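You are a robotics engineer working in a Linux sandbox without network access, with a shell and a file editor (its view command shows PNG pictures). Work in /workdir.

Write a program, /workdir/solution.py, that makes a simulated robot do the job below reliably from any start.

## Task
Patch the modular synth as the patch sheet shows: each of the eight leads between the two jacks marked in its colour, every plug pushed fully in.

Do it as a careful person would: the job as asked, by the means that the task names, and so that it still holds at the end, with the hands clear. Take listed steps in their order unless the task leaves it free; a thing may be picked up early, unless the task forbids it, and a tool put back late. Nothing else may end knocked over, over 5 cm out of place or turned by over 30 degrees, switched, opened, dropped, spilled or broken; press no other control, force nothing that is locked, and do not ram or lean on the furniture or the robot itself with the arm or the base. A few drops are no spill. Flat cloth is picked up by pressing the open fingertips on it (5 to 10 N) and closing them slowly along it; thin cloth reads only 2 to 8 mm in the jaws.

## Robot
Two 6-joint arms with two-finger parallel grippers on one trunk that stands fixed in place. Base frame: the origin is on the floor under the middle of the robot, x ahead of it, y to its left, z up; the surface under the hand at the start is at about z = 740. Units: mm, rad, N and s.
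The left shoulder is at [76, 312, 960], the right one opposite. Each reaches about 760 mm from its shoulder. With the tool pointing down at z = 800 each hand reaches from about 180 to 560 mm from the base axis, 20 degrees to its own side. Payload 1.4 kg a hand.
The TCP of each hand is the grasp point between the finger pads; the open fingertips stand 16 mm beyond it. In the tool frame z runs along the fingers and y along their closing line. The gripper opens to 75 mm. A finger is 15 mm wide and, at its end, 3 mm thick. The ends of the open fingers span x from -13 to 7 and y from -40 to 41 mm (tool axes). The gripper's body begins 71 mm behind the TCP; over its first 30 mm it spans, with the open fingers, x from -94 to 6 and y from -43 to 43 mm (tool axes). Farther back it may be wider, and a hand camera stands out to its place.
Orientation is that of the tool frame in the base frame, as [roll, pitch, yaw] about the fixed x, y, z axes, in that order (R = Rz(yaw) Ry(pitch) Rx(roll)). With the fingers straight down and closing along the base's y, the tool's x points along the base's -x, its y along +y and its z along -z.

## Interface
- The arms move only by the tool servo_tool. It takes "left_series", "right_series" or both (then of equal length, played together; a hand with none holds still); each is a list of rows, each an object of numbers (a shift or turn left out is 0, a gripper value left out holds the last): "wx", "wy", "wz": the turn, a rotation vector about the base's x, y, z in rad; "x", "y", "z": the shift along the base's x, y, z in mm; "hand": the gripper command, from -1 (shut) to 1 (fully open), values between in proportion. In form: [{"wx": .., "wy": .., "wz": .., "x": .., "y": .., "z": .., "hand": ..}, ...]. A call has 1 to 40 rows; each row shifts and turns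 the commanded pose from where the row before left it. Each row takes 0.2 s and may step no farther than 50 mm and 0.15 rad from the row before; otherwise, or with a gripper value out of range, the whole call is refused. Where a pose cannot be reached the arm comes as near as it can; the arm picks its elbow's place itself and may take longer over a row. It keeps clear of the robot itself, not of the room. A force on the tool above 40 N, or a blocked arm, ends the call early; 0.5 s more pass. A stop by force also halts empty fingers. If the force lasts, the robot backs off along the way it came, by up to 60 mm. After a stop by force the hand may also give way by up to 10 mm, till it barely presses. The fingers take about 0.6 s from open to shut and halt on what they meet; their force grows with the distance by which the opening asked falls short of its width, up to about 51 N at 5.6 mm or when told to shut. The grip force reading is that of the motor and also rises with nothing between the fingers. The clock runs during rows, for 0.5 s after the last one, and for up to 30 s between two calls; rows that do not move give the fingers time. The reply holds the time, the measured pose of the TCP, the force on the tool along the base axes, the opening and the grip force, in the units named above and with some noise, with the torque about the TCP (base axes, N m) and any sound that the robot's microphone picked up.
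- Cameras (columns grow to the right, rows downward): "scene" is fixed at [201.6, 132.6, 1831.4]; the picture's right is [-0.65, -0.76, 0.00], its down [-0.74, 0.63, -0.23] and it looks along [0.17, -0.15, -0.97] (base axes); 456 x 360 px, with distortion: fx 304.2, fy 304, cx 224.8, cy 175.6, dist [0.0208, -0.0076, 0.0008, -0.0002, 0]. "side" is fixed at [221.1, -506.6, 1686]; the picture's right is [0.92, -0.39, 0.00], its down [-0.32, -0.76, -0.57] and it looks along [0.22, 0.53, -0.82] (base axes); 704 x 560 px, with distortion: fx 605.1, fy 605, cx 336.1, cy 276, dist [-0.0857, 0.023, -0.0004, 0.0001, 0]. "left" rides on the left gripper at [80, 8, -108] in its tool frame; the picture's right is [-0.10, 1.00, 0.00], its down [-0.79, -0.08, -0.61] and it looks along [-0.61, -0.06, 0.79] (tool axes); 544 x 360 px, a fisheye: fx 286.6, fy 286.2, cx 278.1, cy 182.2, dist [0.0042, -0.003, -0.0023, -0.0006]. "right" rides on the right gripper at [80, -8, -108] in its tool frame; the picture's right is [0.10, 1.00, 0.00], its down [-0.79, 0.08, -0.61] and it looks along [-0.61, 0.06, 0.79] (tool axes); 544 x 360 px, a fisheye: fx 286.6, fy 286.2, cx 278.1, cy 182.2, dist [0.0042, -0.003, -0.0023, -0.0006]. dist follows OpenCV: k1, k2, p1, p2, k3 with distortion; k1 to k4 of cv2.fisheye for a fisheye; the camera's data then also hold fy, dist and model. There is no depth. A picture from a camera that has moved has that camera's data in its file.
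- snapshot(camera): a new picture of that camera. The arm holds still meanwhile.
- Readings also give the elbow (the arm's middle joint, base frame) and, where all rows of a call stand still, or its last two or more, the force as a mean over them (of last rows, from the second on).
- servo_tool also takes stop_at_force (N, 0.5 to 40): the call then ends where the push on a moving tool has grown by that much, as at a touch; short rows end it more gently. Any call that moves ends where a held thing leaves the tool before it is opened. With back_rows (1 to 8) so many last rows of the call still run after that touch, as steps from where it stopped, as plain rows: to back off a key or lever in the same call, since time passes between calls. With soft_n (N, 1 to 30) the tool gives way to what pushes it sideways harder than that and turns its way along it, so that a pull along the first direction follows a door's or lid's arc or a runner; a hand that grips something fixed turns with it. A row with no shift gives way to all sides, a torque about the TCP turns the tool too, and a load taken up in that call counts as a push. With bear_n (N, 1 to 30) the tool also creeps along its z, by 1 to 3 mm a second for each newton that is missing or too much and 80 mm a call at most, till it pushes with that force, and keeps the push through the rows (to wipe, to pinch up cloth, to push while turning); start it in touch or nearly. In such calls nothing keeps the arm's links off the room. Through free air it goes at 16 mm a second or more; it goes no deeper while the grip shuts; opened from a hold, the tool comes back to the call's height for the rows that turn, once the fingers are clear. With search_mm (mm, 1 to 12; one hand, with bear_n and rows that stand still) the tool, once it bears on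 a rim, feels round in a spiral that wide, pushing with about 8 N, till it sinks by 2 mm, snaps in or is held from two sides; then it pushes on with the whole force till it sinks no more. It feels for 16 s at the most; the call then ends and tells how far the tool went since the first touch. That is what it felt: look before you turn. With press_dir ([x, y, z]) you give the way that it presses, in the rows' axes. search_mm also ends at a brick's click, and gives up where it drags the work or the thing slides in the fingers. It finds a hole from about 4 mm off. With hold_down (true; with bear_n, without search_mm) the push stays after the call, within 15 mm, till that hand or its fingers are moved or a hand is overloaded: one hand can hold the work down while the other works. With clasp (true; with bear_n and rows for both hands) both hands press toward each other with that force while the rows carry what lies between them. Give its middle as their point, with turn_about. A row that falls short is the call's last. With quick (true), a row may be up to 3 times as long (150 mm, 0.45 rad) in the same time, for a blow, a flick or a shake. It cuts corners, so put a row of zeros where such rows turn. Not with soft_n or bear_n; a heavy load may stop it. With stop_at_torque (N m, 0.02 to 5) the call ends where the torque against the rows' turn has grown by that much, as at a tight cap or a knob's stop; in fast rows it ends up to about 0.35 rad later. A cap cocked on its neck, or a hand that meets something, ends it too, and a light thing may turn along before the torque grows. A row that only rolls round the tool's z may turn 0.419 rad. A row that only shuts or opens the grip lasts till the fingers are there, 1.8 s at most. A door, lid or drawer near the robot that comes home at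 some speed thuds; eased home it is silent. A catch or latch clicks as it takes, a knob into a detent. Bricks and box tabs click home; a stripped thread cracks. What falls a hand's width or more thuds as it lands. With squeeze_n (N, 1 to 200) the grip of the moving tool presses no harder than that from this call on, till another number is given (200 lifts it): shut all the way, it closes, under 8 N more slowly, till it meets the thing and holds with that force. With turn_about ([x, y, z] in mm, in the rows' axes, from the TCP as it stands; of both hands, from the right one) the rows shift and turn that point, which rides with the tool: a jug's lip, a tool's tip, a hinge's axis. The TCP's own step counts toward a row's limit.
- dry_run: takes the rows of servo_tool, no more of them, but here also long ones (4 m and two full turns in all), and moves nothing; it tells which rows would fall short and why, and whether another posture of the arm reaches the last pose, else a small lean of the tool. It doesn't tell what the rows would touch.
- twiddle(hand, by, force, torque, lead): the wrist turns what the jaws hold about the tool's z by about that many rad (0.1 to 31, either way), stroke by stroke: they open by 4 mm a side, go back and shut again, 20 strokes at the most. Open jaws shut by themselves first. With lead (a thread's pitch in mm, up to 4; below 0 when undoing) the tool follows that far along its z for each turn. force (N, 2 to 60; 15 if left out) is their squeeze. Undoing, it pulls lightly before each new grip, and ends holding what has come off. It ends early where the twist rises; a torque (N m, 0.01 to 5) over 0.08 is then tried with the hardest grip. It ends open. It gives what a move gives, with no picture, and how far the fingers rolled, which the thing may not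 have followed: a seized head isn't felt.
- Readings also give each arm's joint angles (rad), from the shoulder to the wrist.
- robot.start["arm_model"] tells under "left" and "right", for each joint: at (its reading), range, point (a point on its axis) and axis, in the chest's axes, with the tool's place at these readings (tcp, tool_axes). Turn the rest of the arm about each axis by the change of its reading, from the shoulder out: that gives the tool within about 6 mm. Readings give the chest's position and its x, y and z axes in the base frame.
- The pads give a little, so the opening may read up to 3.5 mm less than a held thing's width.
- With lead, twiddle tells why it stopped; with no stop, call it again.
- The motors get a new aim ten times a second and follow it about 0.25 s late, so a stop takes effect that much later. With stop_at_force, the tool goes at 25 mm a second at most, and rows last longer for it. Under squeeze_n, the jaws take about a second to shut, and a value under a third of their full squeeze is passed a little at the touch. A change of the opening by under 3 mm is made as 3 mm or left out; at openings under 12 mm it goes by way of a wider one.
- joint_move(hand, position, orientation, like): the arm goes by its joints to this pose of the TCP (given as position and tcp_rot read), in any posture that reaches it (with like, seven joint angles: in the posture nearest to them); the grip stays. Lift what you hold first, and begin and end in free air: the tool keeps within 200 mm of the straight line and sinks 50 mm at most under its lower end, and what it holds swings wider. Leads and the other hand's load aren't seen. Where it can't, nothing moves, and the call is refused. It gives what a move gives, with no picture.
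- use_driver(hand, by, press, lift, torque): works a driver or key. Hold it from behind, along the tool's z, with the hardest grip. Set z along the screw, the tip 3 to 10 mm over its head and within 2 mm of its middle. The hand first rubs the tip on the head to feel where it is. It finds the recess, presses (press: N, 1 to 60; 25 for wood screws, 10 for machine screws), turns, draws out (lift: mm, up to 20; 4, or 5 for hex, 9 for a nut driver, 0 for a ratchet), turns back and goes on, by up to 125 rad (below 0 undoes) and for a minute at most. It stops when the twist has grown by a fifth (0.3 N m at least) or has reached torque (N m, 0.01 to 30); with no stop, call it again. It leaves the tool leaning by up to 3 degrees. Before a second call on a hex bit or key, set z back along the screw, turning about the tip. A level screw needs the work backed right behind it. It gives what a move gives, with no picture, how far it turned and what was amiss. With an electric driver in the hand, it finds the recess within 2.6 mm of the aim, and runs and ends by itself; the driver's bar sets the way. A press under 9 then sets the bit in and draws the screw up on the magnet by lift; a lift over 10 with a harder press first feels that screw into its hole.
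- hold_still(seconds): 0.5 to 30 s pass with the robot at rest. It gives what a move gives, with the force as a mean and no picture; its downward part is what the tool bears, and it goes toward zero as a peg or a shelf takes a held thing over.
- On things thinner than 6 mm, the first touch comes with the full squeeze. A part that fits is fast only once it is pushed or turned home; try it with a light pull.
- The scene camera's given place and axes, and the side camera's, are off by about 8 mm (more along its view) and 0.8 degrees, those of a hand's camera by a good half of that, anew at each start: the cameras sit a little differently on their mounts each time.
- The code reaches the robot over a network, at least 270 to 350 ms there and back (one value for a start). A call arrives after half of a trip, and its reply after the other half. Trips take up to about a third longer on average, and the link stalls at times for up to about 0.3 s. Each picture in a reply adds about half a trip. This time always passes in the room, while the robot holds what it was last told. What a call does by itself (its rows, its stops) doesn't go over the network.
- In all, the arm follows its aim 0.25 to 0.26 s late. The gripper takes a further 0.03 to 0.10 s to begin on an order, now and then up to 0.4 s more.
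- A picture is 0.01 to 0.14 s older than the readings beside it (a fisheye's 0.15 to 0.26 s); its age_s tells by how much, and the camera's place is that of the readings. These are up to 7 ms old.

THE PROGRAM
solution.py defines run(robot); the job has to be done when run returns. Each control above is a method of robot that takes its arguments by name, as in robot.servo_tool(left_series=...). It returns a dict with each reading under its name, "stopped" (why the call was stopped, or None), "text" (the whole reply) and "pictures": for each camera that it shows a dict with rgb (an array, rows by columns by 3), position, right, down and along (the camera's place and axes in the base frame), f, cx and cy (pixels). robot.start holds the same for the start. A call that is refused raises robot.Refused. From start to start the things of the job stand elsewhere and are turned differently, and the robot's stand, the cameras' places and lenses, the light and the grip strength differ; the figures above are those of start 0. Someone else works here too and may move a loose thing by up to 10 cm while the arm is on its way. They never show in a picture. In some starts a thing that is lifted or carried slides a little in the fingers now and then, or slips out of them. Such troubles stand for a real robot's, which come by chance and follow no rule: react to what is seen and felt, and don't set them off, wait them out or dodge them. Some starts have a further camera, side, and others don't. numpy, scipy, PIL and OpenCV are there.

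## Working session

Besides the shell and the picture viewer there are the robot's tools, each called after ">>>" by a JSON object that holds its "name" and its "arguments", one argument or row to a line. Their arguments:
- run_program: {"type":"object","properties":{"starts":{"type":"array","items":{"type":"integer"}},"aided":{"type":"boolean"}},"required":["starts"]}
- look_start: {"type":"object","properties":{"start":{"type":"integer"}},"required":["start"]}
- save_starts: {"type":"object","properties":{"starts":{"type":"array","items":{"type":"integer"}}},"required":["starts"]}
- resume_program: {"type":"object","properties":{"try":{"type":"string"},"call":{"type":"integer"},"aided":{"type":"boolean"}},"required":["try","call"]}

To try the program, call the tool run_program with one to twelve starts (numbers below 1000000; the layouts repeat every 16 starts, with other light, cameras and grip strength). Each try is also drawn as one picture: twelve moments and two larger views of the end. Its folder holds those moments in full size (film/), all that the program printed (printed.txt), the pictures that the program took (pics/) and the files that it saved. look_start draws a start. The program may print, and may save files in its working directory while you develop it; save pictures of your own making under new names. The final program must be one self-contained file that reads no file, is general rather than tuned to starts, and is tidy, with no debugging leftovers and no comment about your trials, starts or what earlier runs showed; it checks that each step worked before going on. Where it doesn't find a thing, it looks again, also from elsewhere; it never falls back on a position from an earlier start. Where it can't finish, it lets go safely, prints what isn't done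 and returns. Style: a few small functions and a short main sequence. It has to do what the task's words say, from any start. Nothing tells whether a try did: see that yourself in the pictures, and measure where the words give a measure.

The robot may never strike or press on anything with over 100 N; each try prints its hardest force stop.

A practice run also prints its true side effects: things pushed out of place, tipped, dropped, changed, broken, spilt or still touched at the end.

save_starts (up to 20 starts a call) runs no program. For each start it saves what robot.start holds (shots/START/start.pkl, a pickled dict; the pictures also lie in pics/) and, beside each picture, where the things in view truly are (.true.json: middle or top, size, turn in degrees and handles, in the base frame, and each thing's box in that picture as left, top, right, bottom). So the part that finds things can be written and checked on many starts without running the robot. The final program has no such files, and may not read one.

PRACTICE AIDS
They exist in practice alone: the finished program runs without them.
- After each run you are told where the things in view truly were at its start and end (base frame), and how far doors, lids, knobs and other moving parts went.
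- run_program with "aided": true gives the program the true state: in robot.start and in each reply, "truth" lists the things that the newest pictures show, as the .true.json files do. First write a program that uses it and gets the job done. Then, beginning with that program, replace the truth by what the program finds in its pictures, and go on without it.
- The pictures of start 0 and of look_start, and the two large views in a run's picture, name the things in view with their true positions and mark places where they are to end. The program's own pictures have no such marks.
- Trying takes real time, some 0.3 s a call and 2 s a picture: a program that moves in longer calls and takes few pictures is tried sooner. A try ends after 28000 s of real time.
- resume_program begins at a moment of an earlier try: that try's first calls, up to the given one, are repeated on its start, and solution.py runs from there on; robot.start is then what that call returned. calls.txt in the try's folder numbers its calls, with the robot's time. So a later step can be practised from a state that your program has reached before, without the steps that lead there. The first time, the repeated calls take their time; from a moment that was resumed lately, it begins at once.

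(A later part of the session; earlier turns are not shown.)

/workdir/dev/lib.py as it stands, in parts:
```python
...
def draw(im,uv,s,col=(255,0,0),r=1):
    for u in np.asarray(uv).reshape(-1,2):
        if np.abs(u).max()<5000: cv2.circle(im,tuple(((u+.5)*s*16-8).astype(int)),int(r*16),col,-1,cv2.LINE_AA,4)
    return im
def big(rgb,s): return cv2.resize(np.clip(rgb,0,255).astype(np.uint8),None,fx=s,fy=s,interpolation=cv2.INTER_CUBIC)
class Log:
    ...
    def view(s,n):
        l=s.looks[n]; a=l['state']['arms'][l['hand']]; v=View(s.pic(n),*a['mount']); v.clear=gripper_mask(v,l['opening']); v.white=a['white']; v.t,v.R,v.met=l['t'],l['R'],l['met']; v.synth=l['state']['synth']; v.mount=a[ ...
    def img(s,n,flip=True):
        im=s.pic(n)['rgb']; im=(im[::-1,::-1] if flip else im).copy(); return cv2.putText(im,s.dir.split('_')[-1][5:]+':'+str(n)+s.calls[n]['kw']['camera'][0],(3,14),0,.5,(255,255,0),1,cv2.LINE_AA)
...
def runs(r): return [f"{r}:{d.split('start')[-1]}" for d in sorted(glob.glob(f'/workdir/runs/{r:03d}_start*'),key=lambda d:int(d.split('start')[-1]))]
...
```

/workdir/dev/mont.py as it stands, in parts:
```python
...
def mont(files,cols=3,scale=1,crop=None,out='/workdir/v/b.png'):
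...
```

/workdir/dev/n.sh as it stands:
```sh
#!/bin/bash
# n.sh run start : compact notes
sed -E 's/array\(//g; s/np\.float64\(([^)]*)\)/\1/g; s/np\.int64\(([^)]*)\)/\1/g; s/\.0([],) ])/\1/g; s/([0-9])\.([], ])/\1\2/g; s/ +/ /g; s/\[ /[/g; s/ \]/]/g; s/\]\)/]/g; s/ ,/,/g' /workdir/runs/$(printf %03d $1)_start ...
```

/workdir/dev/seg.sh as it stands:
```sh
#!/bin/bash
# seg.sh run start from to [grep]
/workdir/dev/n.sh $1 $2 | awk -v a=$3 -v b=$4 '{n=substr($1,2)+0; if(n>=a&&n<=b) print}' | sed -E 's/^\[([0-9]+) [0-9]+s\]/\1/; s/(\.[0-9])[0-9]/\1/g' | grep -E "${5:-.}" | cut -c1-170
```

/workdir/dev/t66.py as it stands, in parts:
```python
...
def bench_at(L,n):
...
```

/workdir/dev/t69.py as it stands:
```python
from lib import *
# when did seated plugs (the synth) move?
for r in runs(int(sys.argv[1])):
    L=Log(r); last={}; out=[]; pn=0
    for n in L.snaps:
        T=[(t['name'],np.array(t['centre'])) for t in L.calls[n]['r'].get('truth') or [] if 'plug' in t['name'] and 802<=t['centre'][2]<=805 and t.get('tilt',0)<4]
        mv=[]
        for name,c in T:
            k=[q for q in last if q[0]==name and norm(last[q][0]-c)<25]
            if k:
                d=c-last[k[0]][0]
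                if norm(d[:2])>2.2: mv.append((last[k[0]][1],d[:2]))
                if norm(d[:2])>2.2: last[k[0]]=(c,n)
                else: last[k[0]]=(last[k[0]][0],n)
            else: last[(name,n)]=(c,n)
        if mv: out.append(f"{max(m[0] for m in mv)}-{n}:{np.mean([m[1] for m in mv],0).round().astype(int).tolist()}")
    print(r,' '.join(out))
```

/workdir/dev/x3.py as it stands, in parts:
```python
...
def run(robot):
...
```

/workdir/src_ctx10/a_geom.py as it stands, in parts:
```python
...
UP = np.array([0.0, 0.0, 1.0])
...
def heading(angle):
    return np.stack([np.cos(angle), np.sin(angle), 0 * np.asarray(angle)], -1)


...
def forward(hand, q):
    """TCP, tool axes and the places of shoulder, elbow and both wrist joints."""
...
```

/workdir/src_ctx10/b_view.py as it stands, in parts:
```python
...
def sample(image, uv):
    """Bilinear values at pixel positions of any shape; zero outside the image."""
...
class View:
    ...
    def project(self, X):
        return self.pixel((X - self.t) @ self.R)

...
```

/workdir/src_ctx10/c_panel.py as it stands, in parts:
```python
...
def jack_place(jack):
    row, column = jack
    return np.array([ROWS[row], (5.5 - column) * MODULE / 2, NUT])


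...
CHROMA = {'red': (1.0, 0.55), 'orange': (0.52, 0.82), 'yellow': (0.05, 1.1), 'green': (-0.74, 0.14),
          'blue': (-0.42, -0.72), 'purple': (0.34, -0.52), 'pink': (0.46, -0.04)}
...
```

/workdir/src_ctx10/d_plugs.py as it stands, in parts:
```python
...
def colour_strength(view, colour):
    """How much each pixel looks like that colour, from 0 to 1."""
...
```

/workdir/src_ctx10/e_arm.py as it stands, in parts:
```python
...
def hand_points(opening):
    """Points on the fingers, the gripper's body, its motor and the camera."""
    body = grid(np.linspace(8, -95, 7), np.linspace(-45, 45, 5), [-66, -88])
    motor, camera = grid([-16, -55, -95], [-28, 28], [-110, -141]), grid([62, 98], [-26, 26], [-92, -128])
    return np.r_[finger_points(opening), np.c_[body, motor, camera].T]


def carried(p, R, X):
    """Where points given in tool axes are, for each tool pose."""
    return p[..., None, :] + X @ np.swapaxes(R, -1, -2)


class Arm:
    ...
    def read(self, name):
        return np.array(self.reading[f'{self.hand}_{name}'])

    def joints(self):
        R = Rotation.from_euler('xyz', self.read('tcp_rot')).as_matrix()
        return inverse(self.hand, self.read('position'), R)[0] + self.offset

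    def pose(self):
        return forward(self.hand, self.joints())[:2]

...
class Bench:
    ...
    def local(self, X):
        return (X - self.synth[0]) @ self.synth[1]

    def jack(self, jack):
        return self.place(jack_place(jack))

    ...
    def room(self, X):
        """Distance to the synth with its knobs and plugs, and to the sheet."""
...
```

```bash
cd /workdir/dev; for s in 1 4 9 10; do echo "== $s"; ./n.sh 31 $s | grep -E "TRIAL|RESULT|SETBACK|STOP|heard" | sed -E 's/^\[([0-9]+) [0-9]+s\]/\1/' | cut -c1-60 | paste -sd'|'; done; ./seg.sh 31 1 100 260 "TRIAL|push|RESULT"
```

```text
== 1
64 TRIAL c 11 54.66|91 RESULT c 11 4.52|105 TRIAL e 11 53.16|126 RESULT e 11 4.58|140 TRIAL a 11 53.16|161 RESULT a 11 4.6|175 TRIAL d 11 53.16|192 RESULT d 11 6.68|206 TRIAL b 11 50.16|227 RESULT b 11 4.62|241 TRIAL f 11 51.66|264 RESULT f 11 6.67|278 TRIAL c 11 47.16|301 RESULT c 11 5.46|315 TRIAL e 11 45.66|370 RESULT e 11 5.6|384 TRIAL a 11 42.66|409 RESULT a 11 5.4|423 TRIAL d 11 44.16|442 RESULT d 11 7.36|456 TRIAL b 11 41.16|498 RESULT b 11 5.04|512 TRIAL f 11 41.16|552 RESULT f 11 6.78|566 TRIAL c 11 42.66|581 RESULT c 11 7.7|595 TRIAL e 11 41.16|614 RESULT e 11 7.22
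== 4
66 TRIAL d 11 58.18|81 RESULT d 11 7.45|95 TRIAL b 11 61.18|120 RESULT b 11 6.32|134 TRIAL f 11 58.18|151 RESULT f 11 6.98|165 TRIAL c 11 59.68|186 RESULT c 11 5.96|200 TRIAL e 11 58.18|221 RESULT e 11 6.11|235 TRIAL a 11 55.18|256 RESULT a 11 5.92|270 TRIAL d 11 53.68|283 RESULT d 11 7.21|297 TRIAL b 11 50.68|318 RESULT b 11 4.64|332 TRIAL f 11 47.68|349 SETBACK trial [] a pose is out of reach|362 TRIAL c 11 44.68|362 SETBACK trial [] a pose is out of reach|375 TRIAL e 11 46.18|375 SETBACK trial [] a pose is out of reach|388 TRIAL a 11 49.18|415 RESULT a 11 3.94|429 TRIAL d 11 50.68|450 RESULT d 11 7.63|464 TRIAL b 11 49.18|489 RESULT b 11 4.12|503 TRIAL f 11 50.68|554 RESULT f 11 -0.08|568 TRIAL c 11 52.18|589 RESULT c 11 4.41|603 TRIAL e 11 52.18
== 9
64 TRIAL f 11 56.6|85 RESULT f 11 9.34|99 TRIAL c 11 56.6|144 RESULT c 11 -0.52|171 SETBACK trial [] no measure|197 TRIAL a 11 56.6|244 RESULT a 11 -0.38|271 SETBACK trial [] no measure|284 TRIAL b 11 58.1|333 RESULT b 11 0.88|360 SETBACK trial [] no measure|373 TRIAL c 11 59.6|420 RESULT c 11 1.16|447 SETBACK trial [] no measure|473 SETBACK trial [] no measure|486 TRIAL d 11 52.1|499 RESULT d 11 8.59|513 TRIAL b 11 49.1|532 RESULT b 11 8.71|546 TRIAL f 11 43.1|573 RESULT f 11 4.68|587 TRIAL c 11 38.6
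== 10
128 TRIAL b 11 57.15|149 RESULT b 11 4.04|163 TRIAL f 11 58.65|186 RESULT f 11 7.58|200 TRIAL c 11 57.15|221 RESULT c 11 6.26|235 TRIAL e 11 52.65|260 RESULT e 11 5.24|274 TRIAL a 11 49.65|299 RESULT a 11 4.65|313 TRIAL d 11 49.65|334 RESULT d 11 8.22|348 TRIAL b 11 49.65|371 RESULT b 11 4.88|385 TRIAL f 11 48.15|412 RESULT f 11 7.92|426 TRIAL c 11 42.15|451 RESULT c 11 6.34|465 TRIAL e 11 40.65|490 RESULT e 11 6.0|504 TRIAL a 11 39.15|529 RESULT a 11 5.8|543 TRIAL d 11 40.65|560 RESULT d 11 8.31|574 TRIAL b 11 39.15|608 RESULT b 11 6.6
105 TRIAL e 11 53.1
112 push e True [-0.0 -0.1 -2.3] cmd [0 0 -4.5] felt [0.6 0.7 4.4] [([531, -44, 814], 12, None)] 11.5
114 push e True [-0.2 -0.3 -3.7] cmd [0 0 -9] felt [-0.9 -0.5 12.6] [([531, -44, 813], 11, None)] 11.3
116 push e True [-0.3 -0.3 -4.2] cmd [-2.7 -1.5 -9] felt [1.1 0.1 10.6] [([531, -44, 812], 11, None)] 11.2
118 push e True [-0.3 -0.3 -4.4] cmd [4.2 1.9 -13.5] felt [-10 -4.6 18.4] [([531, -44, 812], 11, None)] 11.1
120 push e True [-0.4 -0.3 -4.4] cmd [-4.1 -2.2 -13.5] felt [0.9 -0.2 17] [([531, -44, 812], 12, None)] 11.5
122 push e True [-0.3 -0.3 -4.5] cmd [4.2 2.0 -13.5] felt [-9.3 -3.7 18.2] [([531, -44, 812], 11, None)] 10.8
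126 RESULT e 11 4.5
140 TRIAL a 11 53.1
147 push a True [-1.4 -0.7 -0.8] cmd [0 0 -4.5] felt [-0.7 0.3 3.7] [([530, -44, 815], 11, None)] 11.8
149 push a True [-0.3 -0.3 -3.2] cmd [0 0 -9] felt [0.9 1.7 5.4] [([531, -44, 813], 11, None)] 11.5
151 push a True [-0.4 -0.4 -4.0] cmd [0.2 0.5 -13.5] felt [0.9 0.5 13.1] [([531, -44, 812], 11, None)] 11.5
153 push a True [-0.5 -0.4 -4.5] cmd [0.5 0.6 -13.5] felt [-0.9 -0.2 12.2] [([531, -44, 812], 11, None)] 11.5
155 push a True [-0.5 -0.5 -4.5] cmd [0.2 0.6 -13.5] felt [-0.4 -0.6 15.1] [([530, -44, 812], 11, None)] 11.3
157 push a True [-0.5 -0.5 -4.6] cmd [0.1 0.4 -13.5] felt [-0.1 -0.8 12.8] [([530, -44, 812], 10, None)] 11.2
161 RESULT a 11 4.6
175 TRIAL d 11 53.1
184 push d True [-0.8 -0.4 -1.6] cmd [0 0 -4.5] felt [-0.4 -0.7 2.2] [([529, -44, 815], 10, None)] 11.3
186 push d True [-0.4 -0.4 -3.5] cmd [0 0 -9] felt [3.4 1.8 6.2] [([529, -44, 813], 9, None)] 11.0
188 push d True [-0.6 -0.5 -6.6] cmd [1.0 0.5 -13.5] felt [1.6 2.2 10.2] [([528, -45, 810], 6, None)] 7.4
192 RESULT d 11 6.6
206 TRIAL b 11 50.1
213 push b True [-0.3 -0.2 -2.7] cmd [0 0 -4.5] felt [1.7 1.7 2.9] [([529, -44, 814], 11, None)] 11.1
215 push b True [-0.4 -0.3 -3.7] cmd [-1.5 -0.8 -9] felt [1.7 1.2 9] [([529, -44, 813], 12, None)] 11.4
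217 push b True [-0.5 -0.4 -4.5] cmd [-2.1 -1.5 -13.5] felt [2.2 0.3 15] [([529, -45, 812], 12, None)] 11.4
219 push b True [-0.5 -0.5 -4.5] cmd [-2.3 -1.3 -13.5] felt [2.7 0.2 15.4] [([528, -44, 812], 11, None)] 10.9
221 push b True [-0.6 -0.5 -4.6] cmd [-2.1 -1.4 -13.5] felt [2.2 0.5 16.4] [([528, -45, 812], 11, None)] 10.8
223 push b True [-0.6 -0.5 -4.6] cmd [-2.2 -1.2 -13.5] felt [-0.4 -0.5 15.2] [([529, -45, 812], 11, None)] 11.1
227 RESULT b 11 4.6
241 TRIAL f 11 51.6
252 push f True [-0.1 -0.2 -2.6] cmd [0 0 -4.5] felt [-1 -0.5 2] [([528, -45, 814], 10, None)] 11.4
254 push f True [-0.4 -0.3 -3.0] cmd [-0.3 -0.1 -9] felt [2.1 0.2 8] [([529, -44, 813], 14, None)] 15.5
256 push f True [-0.4 -0.3 -4.8] cmd [0.3 -0.0 -13.5] felt [3 1.5 9.4] [([528, -45, 812], 9, None)] 10.4
258 push f True [-1.9 -1.3 -4.5] cmd [1.2 0.3 -18] felt [0.8 0.9 15.6] [([528, -45, 812], 10, None)] 15.1
260 push f True [-1.9 -1.1 -6.6] cmd [1.4 0.6 -18] felt [6.5 1.8 8.7] [([527, -46, 810], 6, None)] 10.2
```

```bash
cd /workdir/dev; cat lib.py; cat t66.py; cat > t98.py <<'E'
# cords near the jack: two-view test with the last views before each take
from lib import *
import re,subprocess,pickle
out=[]
for r in [x for a in sys.argv[1].split(',') for x in (runs(int(a)) if ':' not in a else [a])]:
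    L=Log(r); txt=subprocess.run(['./n.sh',*r.split(':')],capture_output=True,text=True).stdout
    ups=[int(m[1]) for m in re.finditer(r'\[(\d+) \d+s\] upright',txt)]
    takes=[(int(m[1]),m[2],(int(m[3]),int(m[4]))) for m in re.finditer(r'\[(\d+) \d+s\] take (\w+) \w+ \((\d), (\d+)\)',txt)]
    for u in ups:
        n0,c,j=[t for t in takes if t[0]<u][-1]
        n=min(m for m in L.looks if m>u); l=L.looks[n]
        if l['caller']!='regrip' or not l['met']: continue
        v=L.view(n); hole=v.synth[0]+v.synth[1]@jack_place(j)
        ring=np.concatenate([hole+rr*heading(np.arange(24)*np.pi/12)+z*UP for rr in (3,4.2,5.4) for z in (0,1.5)])
        uv=v.project(ring); ok=sample(v.clear,uv)>.5
        best=max(((sample(colour_strength(v,k),uv)>.5)[ok].sum(),k) for k in CHROMA if k!=c)
        cc=v.project(hole+5*UP).round().astype(int); S=34
        im=np.pad(draw(big(v.rgb,2),uv[48:72],2,(0,255,255),0),((600,600),(600,600),(0,0)))[600+2*(cc[1]-S):600+2*(cc[1]+S),600+2*(cc[0]-S):600+2*(cc[0]+S)][::-1,::-1].copy()
        out.append((int(best[0]),best[1],r,n,c,j,im))
out.sort(key=lambda o:-o[0]); pickle.dump(out,open('/tmp/cords.pk','wb'))
print(len(out),[o[0] for o in out[:50]])
mont([cv2.putText(o[6],f'{o[2]} {o[3]} {o[0]}{o[1][:2]}',(2,12),0,.4,(255,255,0)) for o in out[:27]],9)
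E
time python t98.py 27,29,30
```

```text
import glob,pickle,sys
for f in sorted(glob.glob('/workdir/src/[a-y]_*.py')): exec(compile(open(f).read(),f,'exec'))
np.set_printoptions(precision=2,suppress=True,linewidth=200)
from mont import mont,snaps,rundir
def start(s): return pickle.load(open(f'/workdir/shots/{s}/start.pkl','rb'))
def given(p):
    u,_,v=np.linalg.svd(np.array([p['right'],p['down'],p['along']],float).T); return np.array(p['position'],float),u@v
def rpose(st,h): return np.array(st[h+'_position']),Rotation.from_euler('xyz',st[h+'_tcp_rot']).as_matrix()
def draw(im,uv,s,col=(255,0,0),r=1):
    for u in np.asarray(uv).reshape(-1,2):
        if np.abs(u).max()<5000: cv2.circle(im,tuple(((u+.5)*s*16-8).astype(int)),int(r*16),col,-1,cv2.LINE_AA,4)
    return im
def big(rgb,s): return cv2.resize(np.clip(rgb,0,255).astype(np.uint8),None,fx=s,fy=s,interpolation=cv2.INTER_CUBIC)
class Log:
    def __init__(s,r):
        s.dir=rundir(r); s.calls={}; s.looks={}; s.recs=[]
        with open(s.dir+'/log.pk','rb') as f:
            while True:
                try: k,n,kw=pickle.load(f)
                except Exception: break
                if k=='start': s.start=kw['r']
                elif k=='call': s.calls[n]=kw
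                elif k=='look': s.looks[n]=kw
                else: s.recs.append((k,n,kw))
        s.snaps=[n for n,c in s.calls.items() if c['name']=='snapshot']
    def pic(s,n):
        c=s.calls[n]; p=c['r']['pictures'][c['kw']['camera']]; return dict(p,rgb=cv2.imdecode(p['rgb'],1))
    def view(s,n):
        l=s.looks[n]; a=l['state']['arms'][l['hand']]; v=View(s.pic(n),*a['mount']); v.clear=gripper_mask(v,l['opening']); v.white=a['white']; v.t,v.R,v.met=l['t'],l['R'],l['met']; v.synth=l['state']['synth']; v.mount=a['mount']; return v
    def img(s,n,flip=True):
        im=s.pic(n)['rgb']; im=(im[::-1,::-1] if flip else im).copy(); return cv2.putText(im,s.dir.split('_')[-1][5:]+':'+str(n)+s.calls[n]['kw']['camera'][0],(3,14),0,.5,(255,255,0),1,cv2.LINE_AA)
    def truth(s,n,c): return [(t['centre'],t.get('tilt')) for t in s.calls[n]['r'].get('truth') or [] if t['name'].startswith(c) and 'plug' in t['name']]
def runs(r): return [f"{r}:{d.split('start')[-1]}" for d in sorted(glob.glob(f'/workdir/runs/{r:03d}_start*'),key=lambda d:int(d.split('start')[-1]))]
say=lambda *a:None; FIRST={c:1 for c in COLOURS}
from lib import *
import re,subprocess,time

class R_: start=None
def bench_at(L,n):
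    st=L.looks[max(m for m in L.looks if m<=n)]['state']; R_.start=L.start; b=Bench(R_)
    b.synth,b.sheet,b.plugged,b.patch,b.seen=st['synth'],st['sheet'],set(st['plugged']),st['patch'],dict(st['seen']); b.seated=set(b.plugged)
    b.edge=st.get('edge'); b.span=st.get('span')
    if b.edge is None:
        ns=[n for n in L.looks if n<60 and L.looks[n]['caller']=='look_at'][:8]; b0=Bench(R_); b0.synth=L.looks[ns[0]]['state']['synth']
        b.edge=np.array([(b0.synth[0][1]+a,front_edge(b0,L.view(n),b0.synth[0][1]+a)) for n,a in zip([ns[5],ns[4],ns[0],ns[1]],(-300,-110,110,300))]).T
        b.span=(-400,400)
    return b
def show(g,p):
    if not g: return '-'
    a=p.axis@g.R; return f'c{g.cost:.1f} sl{np.degrees(np.arctan2(a[0],a[2])):.0f} tw{np.degrees(np.arcsin(a[1])):.0f}'
if __name__=='__main__':
  for r in ['24:4','24:7','24:10']:
    L=Log(r); txt=subprocess.run(['dev/n.sh',*r.split(':')],capture_output=True,text=True,cwd='/workdir').stdout.splitlines()
    for i,l in enumerate(txt):
        m=re.match(r'\[(\d+) \d+s\] found (\w+) \[\(\[(\S+), (\S+), (\S+)\], (\S+), (\S+), ',l)
        if not m or m[2]=='black': continue
        n=int(m[1]); b=bench_at(L,n); c=m[2]
        if not b.filled_jacks(c): continue
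        az,sl=np.radians([float(m[6]),float(m[7])]); p=Plug(np.array([float(m[k]) for k in (3,4,5)]),np.cos(sl)*heading(az)-np.sin(sl)*UP,1)
        t=time.time(); o={a.hand[0]:show(plugging_grasp(b,a,p),p) for a in reachable_jacks(b,c)}
        print(r,n,c,(b.local(p.middle)-jack_place(b.filled_jacks(c)[0])*[0,1,0]+[65,0,0])[:2].round(),m[6],m[7],o,txt[i+1].split('] ')[1][:8],round(time.time()-t,2))
361 [101, 79, 79, 79, 78, 67, 67, 65, 63, 60, 59, 58, 53, 44, 43, 38, 34, 34, 32, 22, 21, 13, 13, 11, 11, 9, 7, 7, 5, 5, 5, 4, 4, 4, 3, 3, 3, 3, 3, 2, 2, 1, 1, 1, 1, 1, 1, 1, 0, 0]
real	0m17.937s
user	0m15.017s
sys	0m2.774s
```

View /workdir/v/b.png

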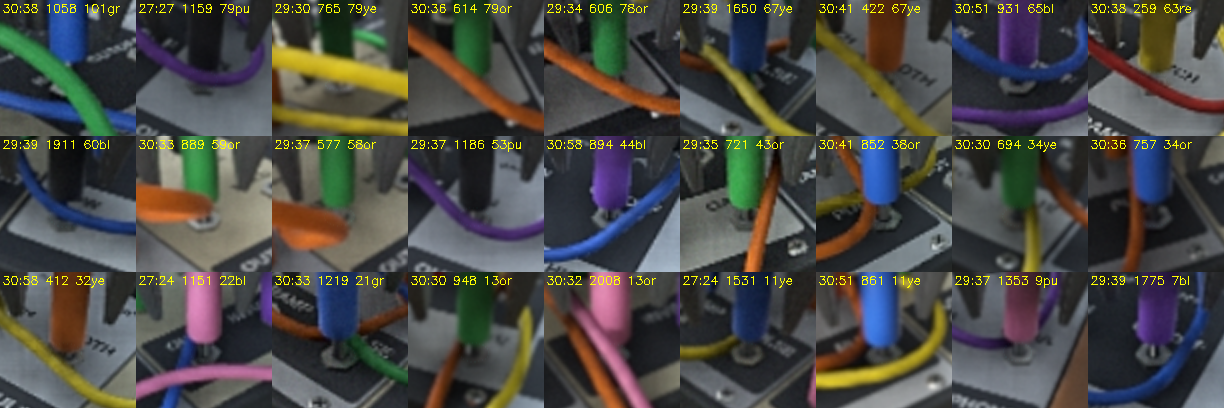

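```bash
cd /workdir/dev; python t69.py 30 2>&1 | tail -12 | cut -c1-250; ./seg.sh 30 30 1674 2560 "found|take|closer|check|opening|relocate|SETBACK" | sed -E 's/ \[\] None$//; s/ \[\] black$/ F/; s/found black/f/; s/SETBACK next_step \[.black.\]/!!/' | cut -c1-80 | paste -sd'|' | fold -w 3000; python - <<'E'
from lib import *
L=Log('30:30'); ns=[n for n in sorted(L.looks) if 1674<n<1760]; print(ns)
mont([L.img(n) for n in ns[:6]],2)
E
```

```text
30:30 
30:32 
30:33 
30:36 
30:38 
30:41 
30:46 
30:51 
30:55 
30:58 
1674 !! the plug does not stand in its jack|1687 f [([597, -236, 805], -38, 46, 0.5)]|1695 f []|1707 f []|1715 f []|1725 f []|1737 f []|1749 f [([329, -70, 769], -85, 47, 0.6)] F|1749 take black right (1, 10) [-119 137]|1753 closer [-1.4 -9.3 -6.8] 0 0.0|1753 !! the plug is no longer there|1758 check synth 205 [1.0 -1.3 0.7]|1770 f []|1778 f []|1790 f [([557, -208, 821], -60, 48, 0.5)]|1798 f []|1808 f []|1820 f []|1832 f [([614, -187, 814], -2, 39, 0.5)] F|1832 relocate black right|1836 closer [7.8 1.8 1.2] 0.4 0.1|1836 !! the plug is no longer there|1844 f []|1852 f []|1864 f []|1872 f []|1882 f []|1892 f []|1900 f [] F|1908 f [([741, -15, 788], 37, 17, 0.5)] F|1920 f [] F|1928 f [([621, 38, 771], 132, -8, 0.5)] F|1938 f [] F|1950 f [] F|1950 relocate black right|1954 closer [6.1 3.5 4.8] 0 0.0|1954 !! the plug is no longer there|1959 check synth 199 [0.0 0.9 1.7]|1971 f []|1979 f []|1991 f [([559, -208, 817], -45, 30, 0.5)]|1999 f []|2009 f []|2019 f []|2031 f [] F|2039 f [] F|2051 f [([555, -204, 820], -59, 66, 0.5)] F|2059 f [] F|2069 f [([721, -56, 796], 21, 18, 0.5)] F|2081 f [([735, -55, 799], 43, 19, 0.5)] F|2081 take black right (1, 10) [46 -68]|2085 closer [0 0 0] 0 0.0|2085 !! the plug is no longer there|2093 f []|2103 f []|2115 f []|2123 f []|2133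 f []|2145 f []|2153 f [] F|2161 f [] F|2173 f [([554, -202, 823], -44, 52, 0.5)] F|2173 take black right (1, 10) [46 -67]|2177 closer [0 0 0] 0 -0.0|2177 !! the plug is no longer there|2179 check synth 198 [0.6 -0.6 0.8]|2187 f []|2195 f []|2207 f []|2215 f []|2225 f []|2237 f []|2245 f [([740, -213, 760], 179, 54, 0.5)] F|2253 f [] F|2265 f [([325, -36, 776], -70, 67, 0.6)] F|2265 take black right (1, 10) [-111 169]|2269 closer [24.4 16.4 8.3] 0.0 0.0|2269 !! the plug is no longer there|2284 f []|2292 f []|2304 f []|2312 f []|2320 f []|2332 f []|2344 f [([617, -255, 792], -41, 47, 0.6)] F|2344 take black right (1, 10) [87 -138]|2348 closer [12.8 -2.7 -1.1] 0 0.1|2348 !! the plug is no longer there|2353 check synth 199 [0.0 -0.4 0.4]|2361 f []|2369 f []|2381 f []|2389 f []|2399 f []|2411 f []|2419 f [] F|2427 f [] F|2439 f [([554, -203, 821], -70, 74, 0.5)] F|2447 f [([597, -9, 792], 80, 19, 0.5)] F|2455 f [] F|2467 f [([724, -52, 803], 35, 19, 0.5)] F|2467 take black right (1, 10) [257 15]|2471 closer [2.9 7.9 1.0] 8.6 0.4|2473 closer [-2.9 2.6 -3.3] 0.7 0.4|2478 opening 0 tip [9.3 0 27.5] slant 12.9 cost 4.8 way [0.6 -0.1 -0.7] short -3|2478 !! the plug was missed|2493 f []|2501 f []|2513 f []|2521 f []|2531 f [([587, -237, 805], -52, 18, 0.5)]|2543 f []|2549 !! a pose is out of reach|2551 check synth 197 [-0.0 0.4 0.6]|2554 found pink [([368, 198, 744], -88, 0, 0.6), ([408, 199, 744], -89, 0, 0.6)]|2554 take pink left (0, 6) [11 318]|2558 closer [-2.4 -0.8 -0.1] 1.6 0.8|2560 closer [-0.8 -1.4 -0.0] 0.2 0.9
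[1679, 1681, 1684, 1687, 1689, 1691, 1693, 1695, 1698, 1701, 1704, 1707, 1709, 1711, 1713, 1715, 1717, 1719, 1722, 1725, 1728, 1731, 1734, 1737, 1740, 1743, 1746, 1749, 1751, 1753]
```

View /workdir/v/b.png

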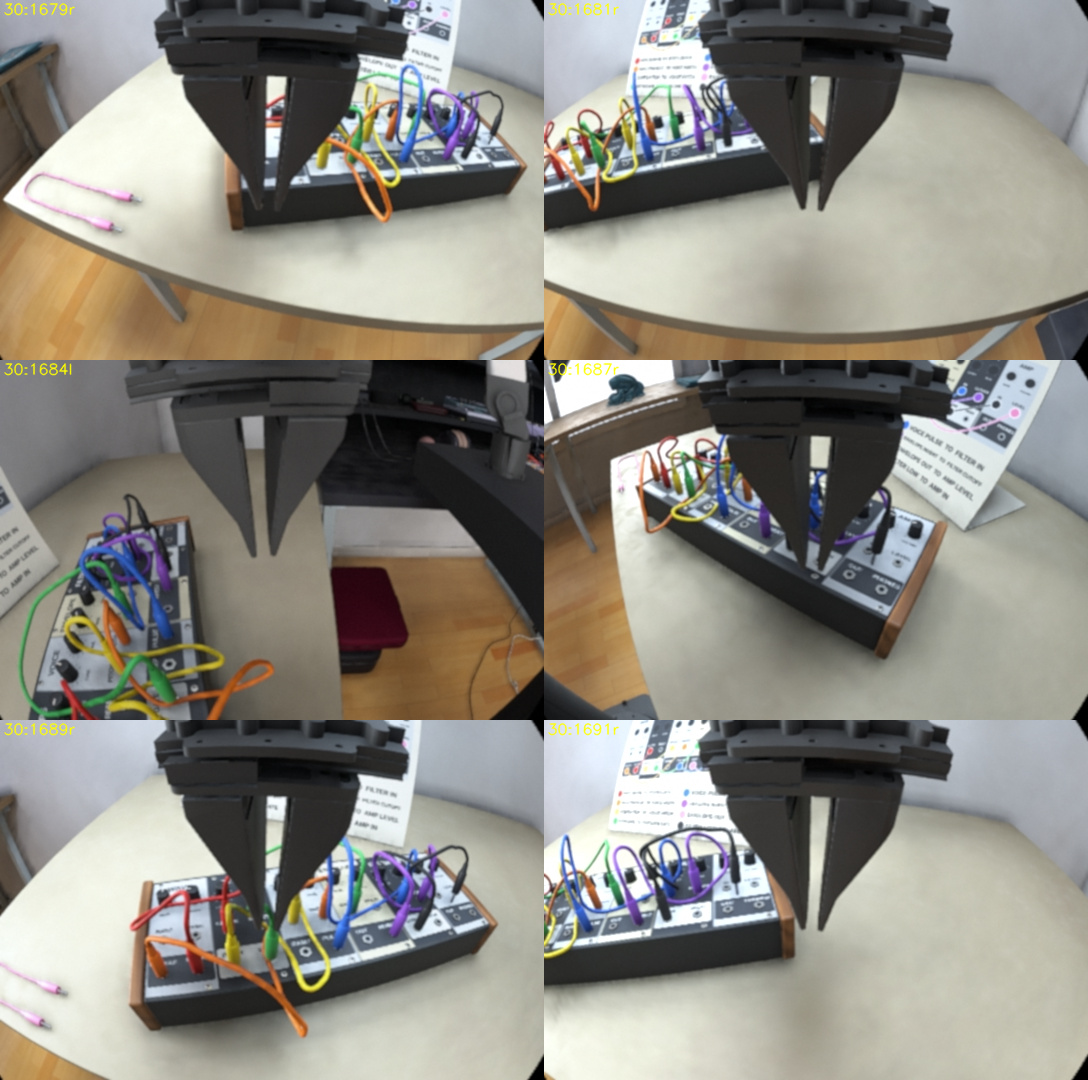

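```bash
cd /workdir/dev; ./seg.sh 30 32 530 690 "found|take|closer|opening|relocate|SETBACK|down|push|upright|regrip" | sed -E 's/ \[\] None$//; s/found orange/f/; s/SETBACK next_step \[.orange.\]/!!/' | cut -c1-120 | paste -sd'|' | fold -w 3000; python - <<'E'
from lib import *
L=Log('30:32'); ns=[n for n in sorted(L.looks) if 535<n<640]; print(ns)
def c(n):
    im=L.img(n); return im
mont([c(n) for n in (544,554,556,586,595,614) if n in L.snaps] ,2)
E
```

```text
531 push True [1.0 -1.0 -0.9] cmd [0 0 -4.5] felt [1.1 -0.1 3.9] []|533 push True [2.3 -1.4 -2.4] cmd [0 0 -9] felt [4.7 -0.3 5] []|535 push True [2.1 -1.3 -3.4] cmd [0 0 -13.5] felt [-1.3 0.1 15.1] []|539 upright 20.0|542 regrip [0.8 0.8 5.0]|544 regrip [0.6 -0.1 0.9]|545 !! the plug does not stand in its jack|557 f [([491, 45, 784], -34, 43, 0.6)]|557 take orange left (0, 0) [-3 19]|561 !! a move was stopped|577 f [([630, 64, 770], 36, 19, 0.5)]|589 f [([578, 152, 816], 97, 42, 0.6)]|589 take orange left (0, 0) [71 135]|594 closer [0.1 0.3 -0.0] 1.7 0.9|596 closer [0.1 -0.2 0.2] 1.7 0.9|598 down 4.6 -0.1 [1.7 0.8 1.7] -0.0|599 down 0.2 0.3 [-5.6 3.3 1.7] -0.1|600 down -3.2 0.1 [-6.1 4.9 1.8] -0.1|601 opening 0 tip [20.4 0 27.2] slant 48.8 cost 0.2 way [0.6 -0.4 -0.6] short -3.2 28 twist 1.5|601 !! the plug was missed|608 f [([595, 132, 818], 68, 41, 0.6)]|608 take orange left (0, 0) [91 118]|612 closer [-0.4 -0.9 0.6] 3.5 0.9|614 closer [-0.2 0.0 -0.1] 0.2 0.9|616 down 5.0 0.6 [-5.3 2.8 1.9] -0.1|617 down 2.5 0.1 [4.2 -0.6 2.3] -0.1|618 down -0.1 0.9 [-5.6 4.3 1.1] -0.0|619 down -2.4 -0.5 [-5.2 3.8 1.9] -0.1|620 opening 0 tip [18.6 0 26.7] slant 48.7 cost 0.2 way [0.3 -0.7 -0.6] short -2.4 28 twist -0.2|620 !! the plug was missed|629 f [([594, 121, 810], 80, 13, 0.7)]|629 relocate orange left|633 closer [-0.4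 -1.4 1.3] 0.7 0.8|635 closer [-2.2 0.4 -1.6] 2.3 0.8|637 down 8.0 2.3 [-10.9 4.4 19] -0.6|638 opening 0 tip [23.4 0 17.9] slant 94.4 cost 1.8 way [0.5 -0.2 -0.8] short 8.0 22 twist -2.5|638 !! the plug was missed|645 f [([595, 121, 807], 91, 11, 0.7)]|645 relocate orange left|649 closer [-1.8 -0.8 -0.8] 4.9 0.9|651 closer [2.1 4.6 -1] 1.0 0.8|652 !! a move was stopped|661 f [([592, 121, 810], 81, 19, 0.7)]|661 take orange left (0, 0) [89 107]|665 closer [-2.2 -0.6 -1.3] 0.6 0.9|667 closer [-2.2 -1.0 -0.8] 2.0 0.9|669 down 25.0 -1.6 [-13.9 1.2 26.6] -0.8|670 opening 0 tip [-3.7 0 42.3] slant 51.1 cost 3.9 way [0.5 -0.3 -0.7] short 25.0 16 twist -2.6|670 !! the plug was missed|677 f [([591, 115, 805], 67, 32, 0.7)]|677 take orange left (0, 0) [88 101]|681 closer [0.4 -1.3 1.0] 4.6 0.9|683 closer [-1.6 -1.4 0.2] 0.5 0.9|685 down 22.9 -0.4 [-7.6 6.7 20.6] -0.7|686 opening 0 tip [-2.2 0 40.8] slant 51.1 cost 2.9 way [0.4 -0.6 -0.6] short 22.9 28 twist -0.4|686 !! the plug was missed
[542, 544, 550, 552, 554, 557, 560, 568, 571, 574, 577, 580, 583, 586, 589, 592, 594, 596, 606, 608, 610, 612, 614, 627, 629, 631, 633, 635]
```

```bash
cd /workdir/dev; python - <<'E'
from lib import *
L=Log('30:32')
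mont([L.img(n)[:300,90:454] for n in (544,554,557,560,586,594,596,614,635,667,683,699) if n in L.snaps] ,3)
E
```

```text
(no output)
```

View /workdir/v/b.png

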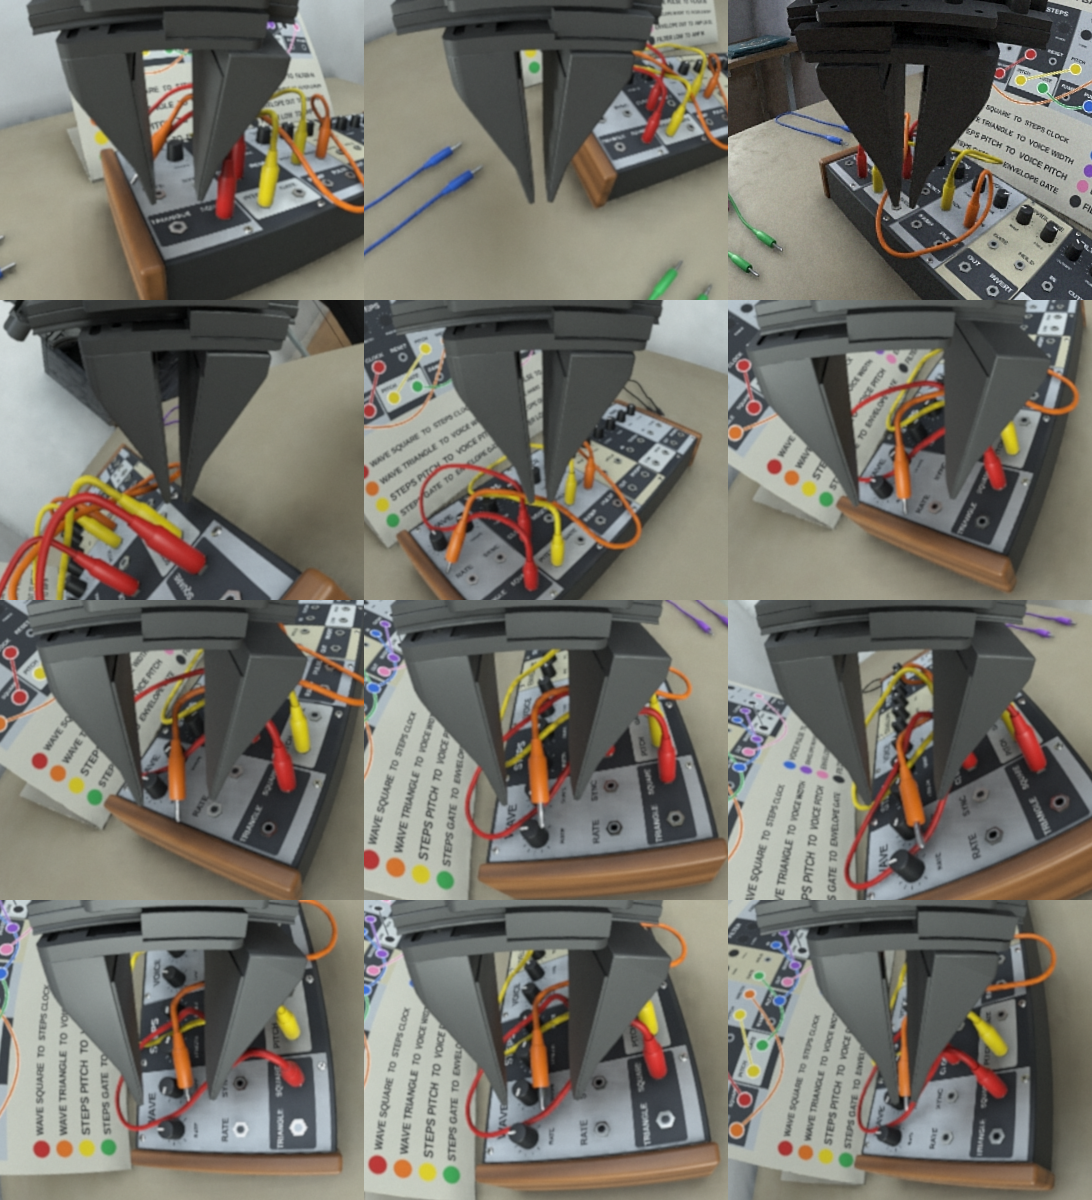

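```bash
cd /workdir/dev; cat > t99.py <<'E'
from t66 import *
def pose_at(L,n,h):
    b=bench_at(L,n); a=b.arms[h]; m=max(k for k in L.looks if k<=n and L.looks[k]['hand']==h)
    a.offset=L.looks[m]['state']['arms'][h]['offset']; a.reading=L.calls[n]['r']; return b,a
if __name__=='__main__':
  L=Log(sys.argv[1]); h=sys.argv[2]
  for n in map(int,sys.argv[3].split(',')):
    b,a=pose_at(L,n,h); p,R=a.pose(); P=hand_points(float(a.read('opening'))); X=carried(p,R,P); room=b.room(X); i=np.argsort(room)[:3]
    print(n,'p',b.local(p),'z',R[:,2],'x',R[:,0],'F',a.read('force'),'M',a.read('moment'))
    for k in i: print('   ',P[k],b.local(X[k]),round(room[k],1))
    for j in b.plugged: print('   plug',j,(b.jack(j)+32*UP-p)@R,end='')
    print('\n   sheet',((X-b.sheet[0])@b.sheet[1])[:,2].min(), b.local(forward(h,a.joints())[2]).round().tolist())
E
python t99.py 30:32 left 561,637,652,669,685
```

```text
561 p [-65.    92.87  29.26] z [ 0.41 -0.64 -0.65] x [ 0.65  0.7  -0.28] F [ 0.9 -0.8 -0.2] M [0.04 0.02 0.04]
    [  7.   -22.05  16.  ] [-68.1   94.11   1.33] 2.1
    [  7.   -25.05  16.  ] [-70.1   94.81  -0.79] 4.1
    [ 7.   22.05 10.  ] [-41.48  87.25  36.33] 6.4
   plug (0, 1) [ 34.18   9.73 -11.38]   plug (0, 2) [12.86 16.2   4.74]   plug (1, 2) [32.18 39.02 21.14]   plug (1, 5) [-31.78  58.42  69.5 ]   plug (1, 4) [-10.46  51.95  53.38]
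   sheet 177.02713672028938 [[-506.0, 232.0, 168.0], [-378.0, 203.0, 397.0], [-219.0, 167.0, 204.0], [-170.0, 156.0, 150.0]]
637 p [ 14.26 124.81  34.42] z [ 0.53 -0.29 -0.8 ] x [ 0.19  0.96 -0.22] F [-10.9   4.4  19. ] M [-0.49  0.48 -0.43]
    [-31.   -17.41 -11.  ] [-8.64 96.06 40.29] 5.5
    [-23.   -15.73  -3.  ] [ -2.16 102.13  33.08] 5.7
    [ 7.  10.9 16. ] [ 32.74 128.68  26.24] 9.2
   plug (0, 1) [ -5.44 -48.85 -32.39]   plug (0, 2) [-32.17 -50.59 -26.17]   plug (1, 2) [-29.56 -22.47  -7.07]   plug (1, 5) [-109.75  -27.7    11.58]   plug (1, 4) [-83.02 -25.95   5.36]
   sheet 107.42458748859845 [[-506.0, 231.0, 168.0], [-335.0, 186.0, 364.0], [-125.0, 131.0, 236.0], [-82.0, 120.0, 177.0]]
652 p [  0.47 126.1   49.31] z [ 0.52  0.23 -0.83] x [-0.19  0.97  0.15] F [-10.1  -3.2  17.7] M [-0.49  0.37 -0.21]
    [-23.   -15.73  -3.  ] [ -6.96 100.78  39.85] 6.4
    [-31.   -17.41 -11.  ] [-9.81 90.67 44.37] 10.4
    [-16.12 -14.57   4.  ] [ -4.69 109.46  35.71] 10.5
   plug (0, 1) [  9.12 -45.72  -9.88]   plug (0, 2) [-16.78 -50.61 -17.72]   plug (1, 2) [-27.07 -22.62  -1.17]   plug (1, 5) [-104.78  -37.27  -24.68]   plug (1, 4) [-78.87 -32.39 -16.85]
   sheet 127.50968889318135 [[-507.0, 228.0, 168.0], [-313.0, 144.0, 325.0], [-92.0, 48.0, 249.0], [-67.0, 37.0, 180.0]]
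669 p [ -1.87 126.57  42.48] z [ 0.5   0.38 -0.78] x [-0.23  0.93  0.3 ] F [-13.9   1.2  26.6] M [-0.75  0.32 -0.48]
    [-31.   -14.51 -11.  ] [-8.32 92.3  33.73] 0.9
    [-23.   -12.83  -3.  ] [ -6.02 103.12  30.83] 3.2
    [-95.  -25.5 -50. ] [-13.36  16.89  38.79] 4.8
   plug (0, 1) [  9.41 -40.27 -13.98]   plug (0, 2) [-15.11 -43.78 -25.93]   plug (1, 2) [-26.66 -15.66 -10.48]   plug (1, 5) [-100.21  -26.18  -46.34]   plug (1, 4) [-75.69 -22.67 -34.39]
   sheet 127.4563526691127 [[-508.0, 228.0, 168.0], [-300.0, 129.0, 297.0], [-81.0, 24.0, 230.0], [-62.0, 15.0, 159.0]]
685 p [  5.24 127.98  37.07] z [ 0.48  0.11 -0.87] x [-0.09  0.99  0.07] F [-7.6  6.7 20.6] M [-0.67  0.39 -0.44]
    [-31.   -20.36 -11.  ] [-10.87  92.9   34.68] 0.8
    [-23.   -18.68  -3.  ] [ -7.42 102.25  29.06] 1.7
    [-31.   -13.85 -11.  ] [-5.26 93.88 37.82] 4.7
   plug (0, 1) [  6.12 -45.11 -20.96]   plug (0, 2) [-20.7  -49.27 -25.4 ]   plug (1, 2) [-27.86 -19.86  -9.7 ]   plug (1, 5) [-108.31  -32.33  -23.02]   plug (1, 4) [-81.49 -28.17 -18.58]
   sheet 115.26452325331175 [[-507.0, 229.0, 168.0], [-312.0, 154.0, 329.0], [-89.0, 69.0, 247.0], [-62.0, 58.0, 179.0]]
```

```bash
cd /workdir/dev; ./seg.sh 30 32 1680 1860 "found|take|closer|opening|relocate|SETBACK|lay|steeper" | sed -E 's/ \[\] None$//; s/found black/f/; s/SETBACK next_step \[.black.\]/!!/' | cut -c1-120; echo; ./seg.sh 30 33 572 600 "found|take|closer|opening|side|SETBACK|lay|steeper"; ./seg.sh 30 38 300 365 "found|take|closer|opening|side|SETBACK|lay|steeper"
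```

```text
1687 f [([457, -72, 747], -126, -11, 0.5)]
1699 f [([457, -72, 746], -127, -12, 0.5)]
1699 relocate black right
1703 closer [-2.8 -2.4 -4.3] 7.7 0.5
1705 closer [1.3 0.5 2.2] 2.7 0.4
1710 opening 8.2 tip [24.1 0 -1.2] slant 122.3 cost 6.3 way [-0.0 -0.2 -0.9] short 3.7 22 twist 4.5
1711 lay [396.1 -147.6 744.5] -81.1 0 5.7
1725 f [([366, -112, 744], 178, 0, 0.7)]
1725 relocate black right
1729 closer [2.0 -1.4 0.9] 8.9 0.6
1731 closer [-0.5 1.8 -0.1] 2.1 0.5
1737 opening 8.6 tip [22.0 0 14.7] slant 90.0 cost 0.1 way [-0 0 -1] short -0.3 22 twist 2.3
1738 lay [376.2 -145.3 744.5] -81.1 -0 4.4
1755 f [([382, -143, 747], -137, -16, 0.6)]
1755 take black right (1, 10) [-89 -97]
1760 closer [-1.7 -1.7 0.0] 2.0 0.8
1762 closer [0.4 0.8 -0.0] 0.0 0.8
1767 opening 8.2 tip [21.1 0 22.0] slant 80.6 cost 4.2 way [0.2 -0.1 -0.9] short 0.3 26 twist 14.2
1769 !! the plug cannot be brought to the jack as it is held
1770 lay [376.2 -145.3 744.5] -81.1 0 4.3
1785 f [([382, -137, 747], -130, -14, 0.7)]
1785 take black right (1, 10) [-90 -91]
1789 closer [-0.9 -0.9 -0.0] 1.9 0.8
1791 closer [-0.8 -0.1 -0.0] 0.3 0.8
1795 opening 8.6 tip [21.9 0 21.7] slant 77.8 cost 4.1 way [0.0 -0.0 -1] short -0.6 26 twist 17.7
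1797 !! the plug cannot be brought to the jack as it is held
1798 lay [376.2 -145.3 744.5] -81.1 -0 3.8
1817 f [([380, -138, 748], -130, -10, 0.7)]
1817 take black left (1, 10) [-92 -92]
1822 closer [0.2 -2.8 0.1] 2.6 0.7
1824 closer [-1.1 -1.9 -0.0] 0.1 0.7
1829 opening 8.6 tip [20.0 0 23.4] slant 72.1 cost 3.3 way [0.1 -0.0 -0.9] short 0.6 26 twist 17.3
1831 !! the plug cannot be brought to the jack as it is held
1832 lay [399.5 53.2 744.5] 67.7 0 9.3
1850 f [([376, 50, 744], 131, 0, 0.7)]
1850 take black right (1, 10) [-118 94]
1855 closer [-1.5 1.5 -0.0] 1.6 0.8
1857 closer [-2.6 2.1 -0.0] 0.3 0.8

572 found orange [([521, 110, 806], 168, 43, 0.6)] [] None
572 take orange left (0, 0) [41 138]
577 closer [-3.0 0.7 -2.6] 0.4 0.9
579 closer [0.4 -1.0 0.7] 0.2 0.9
584 opening 8.6 tip [22.7 0 23.0] slant 57.1 cost 2.7 way [0.6 -0.2 -0.7] short -4.0 28 twist -0.2
599 side -4.9 0.5 1 -2.7 13.5 0.6 []
599 SETBACK next_step ['orange'] the plug cannot be brought to the jack as it is held
600 lay [422.4 82.0 744.5] 68.8 0 7.6
307 found yellow [([402, 78, 751], 147, 23, 0.7)] [] None
307 take yellow left (0, 2) [-75 84]
312 closer [-1.0 -0.1 -0.1] 0.2 0.9
314 closer [-0.0 -0.7 0.2] 0.4 0.9
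319 opening 8.4 tip [21.1 0 25.3] slant 58.6 cost 7.5 way [0.2 -0.3 -0.9] short -0.5 37 twist -32.4
334 side -1.2 0.5 1 -1.9 12 0.6 []
334 SETBACK next_step ['yellow'] the plug cannot be brought to the jack as it is held
335 lay [402.4 94.2 744.5] 73.5 0 5.9
350 found yellow [([412, 94, 752], 101, 23, 0.7)] [] None
350 take yellow right (0, 2) [-65 99]
354 closer [2.2 4.1 1.1] 1 0.8
356 closer [0.0 -0.1 0.1] 0.0 0.9
361 opening 8.6 tip [13.6 0 31.3] slant 52.0 cost 0.7 way [0.6 -0.1 -0.7] short 5.7 28 twist 0.2
362 SETBACK next_step ['yellow'] the grip is too shallow
363 lay [399.0 -105.3 744.5] -75.4 11.4 10.3
```

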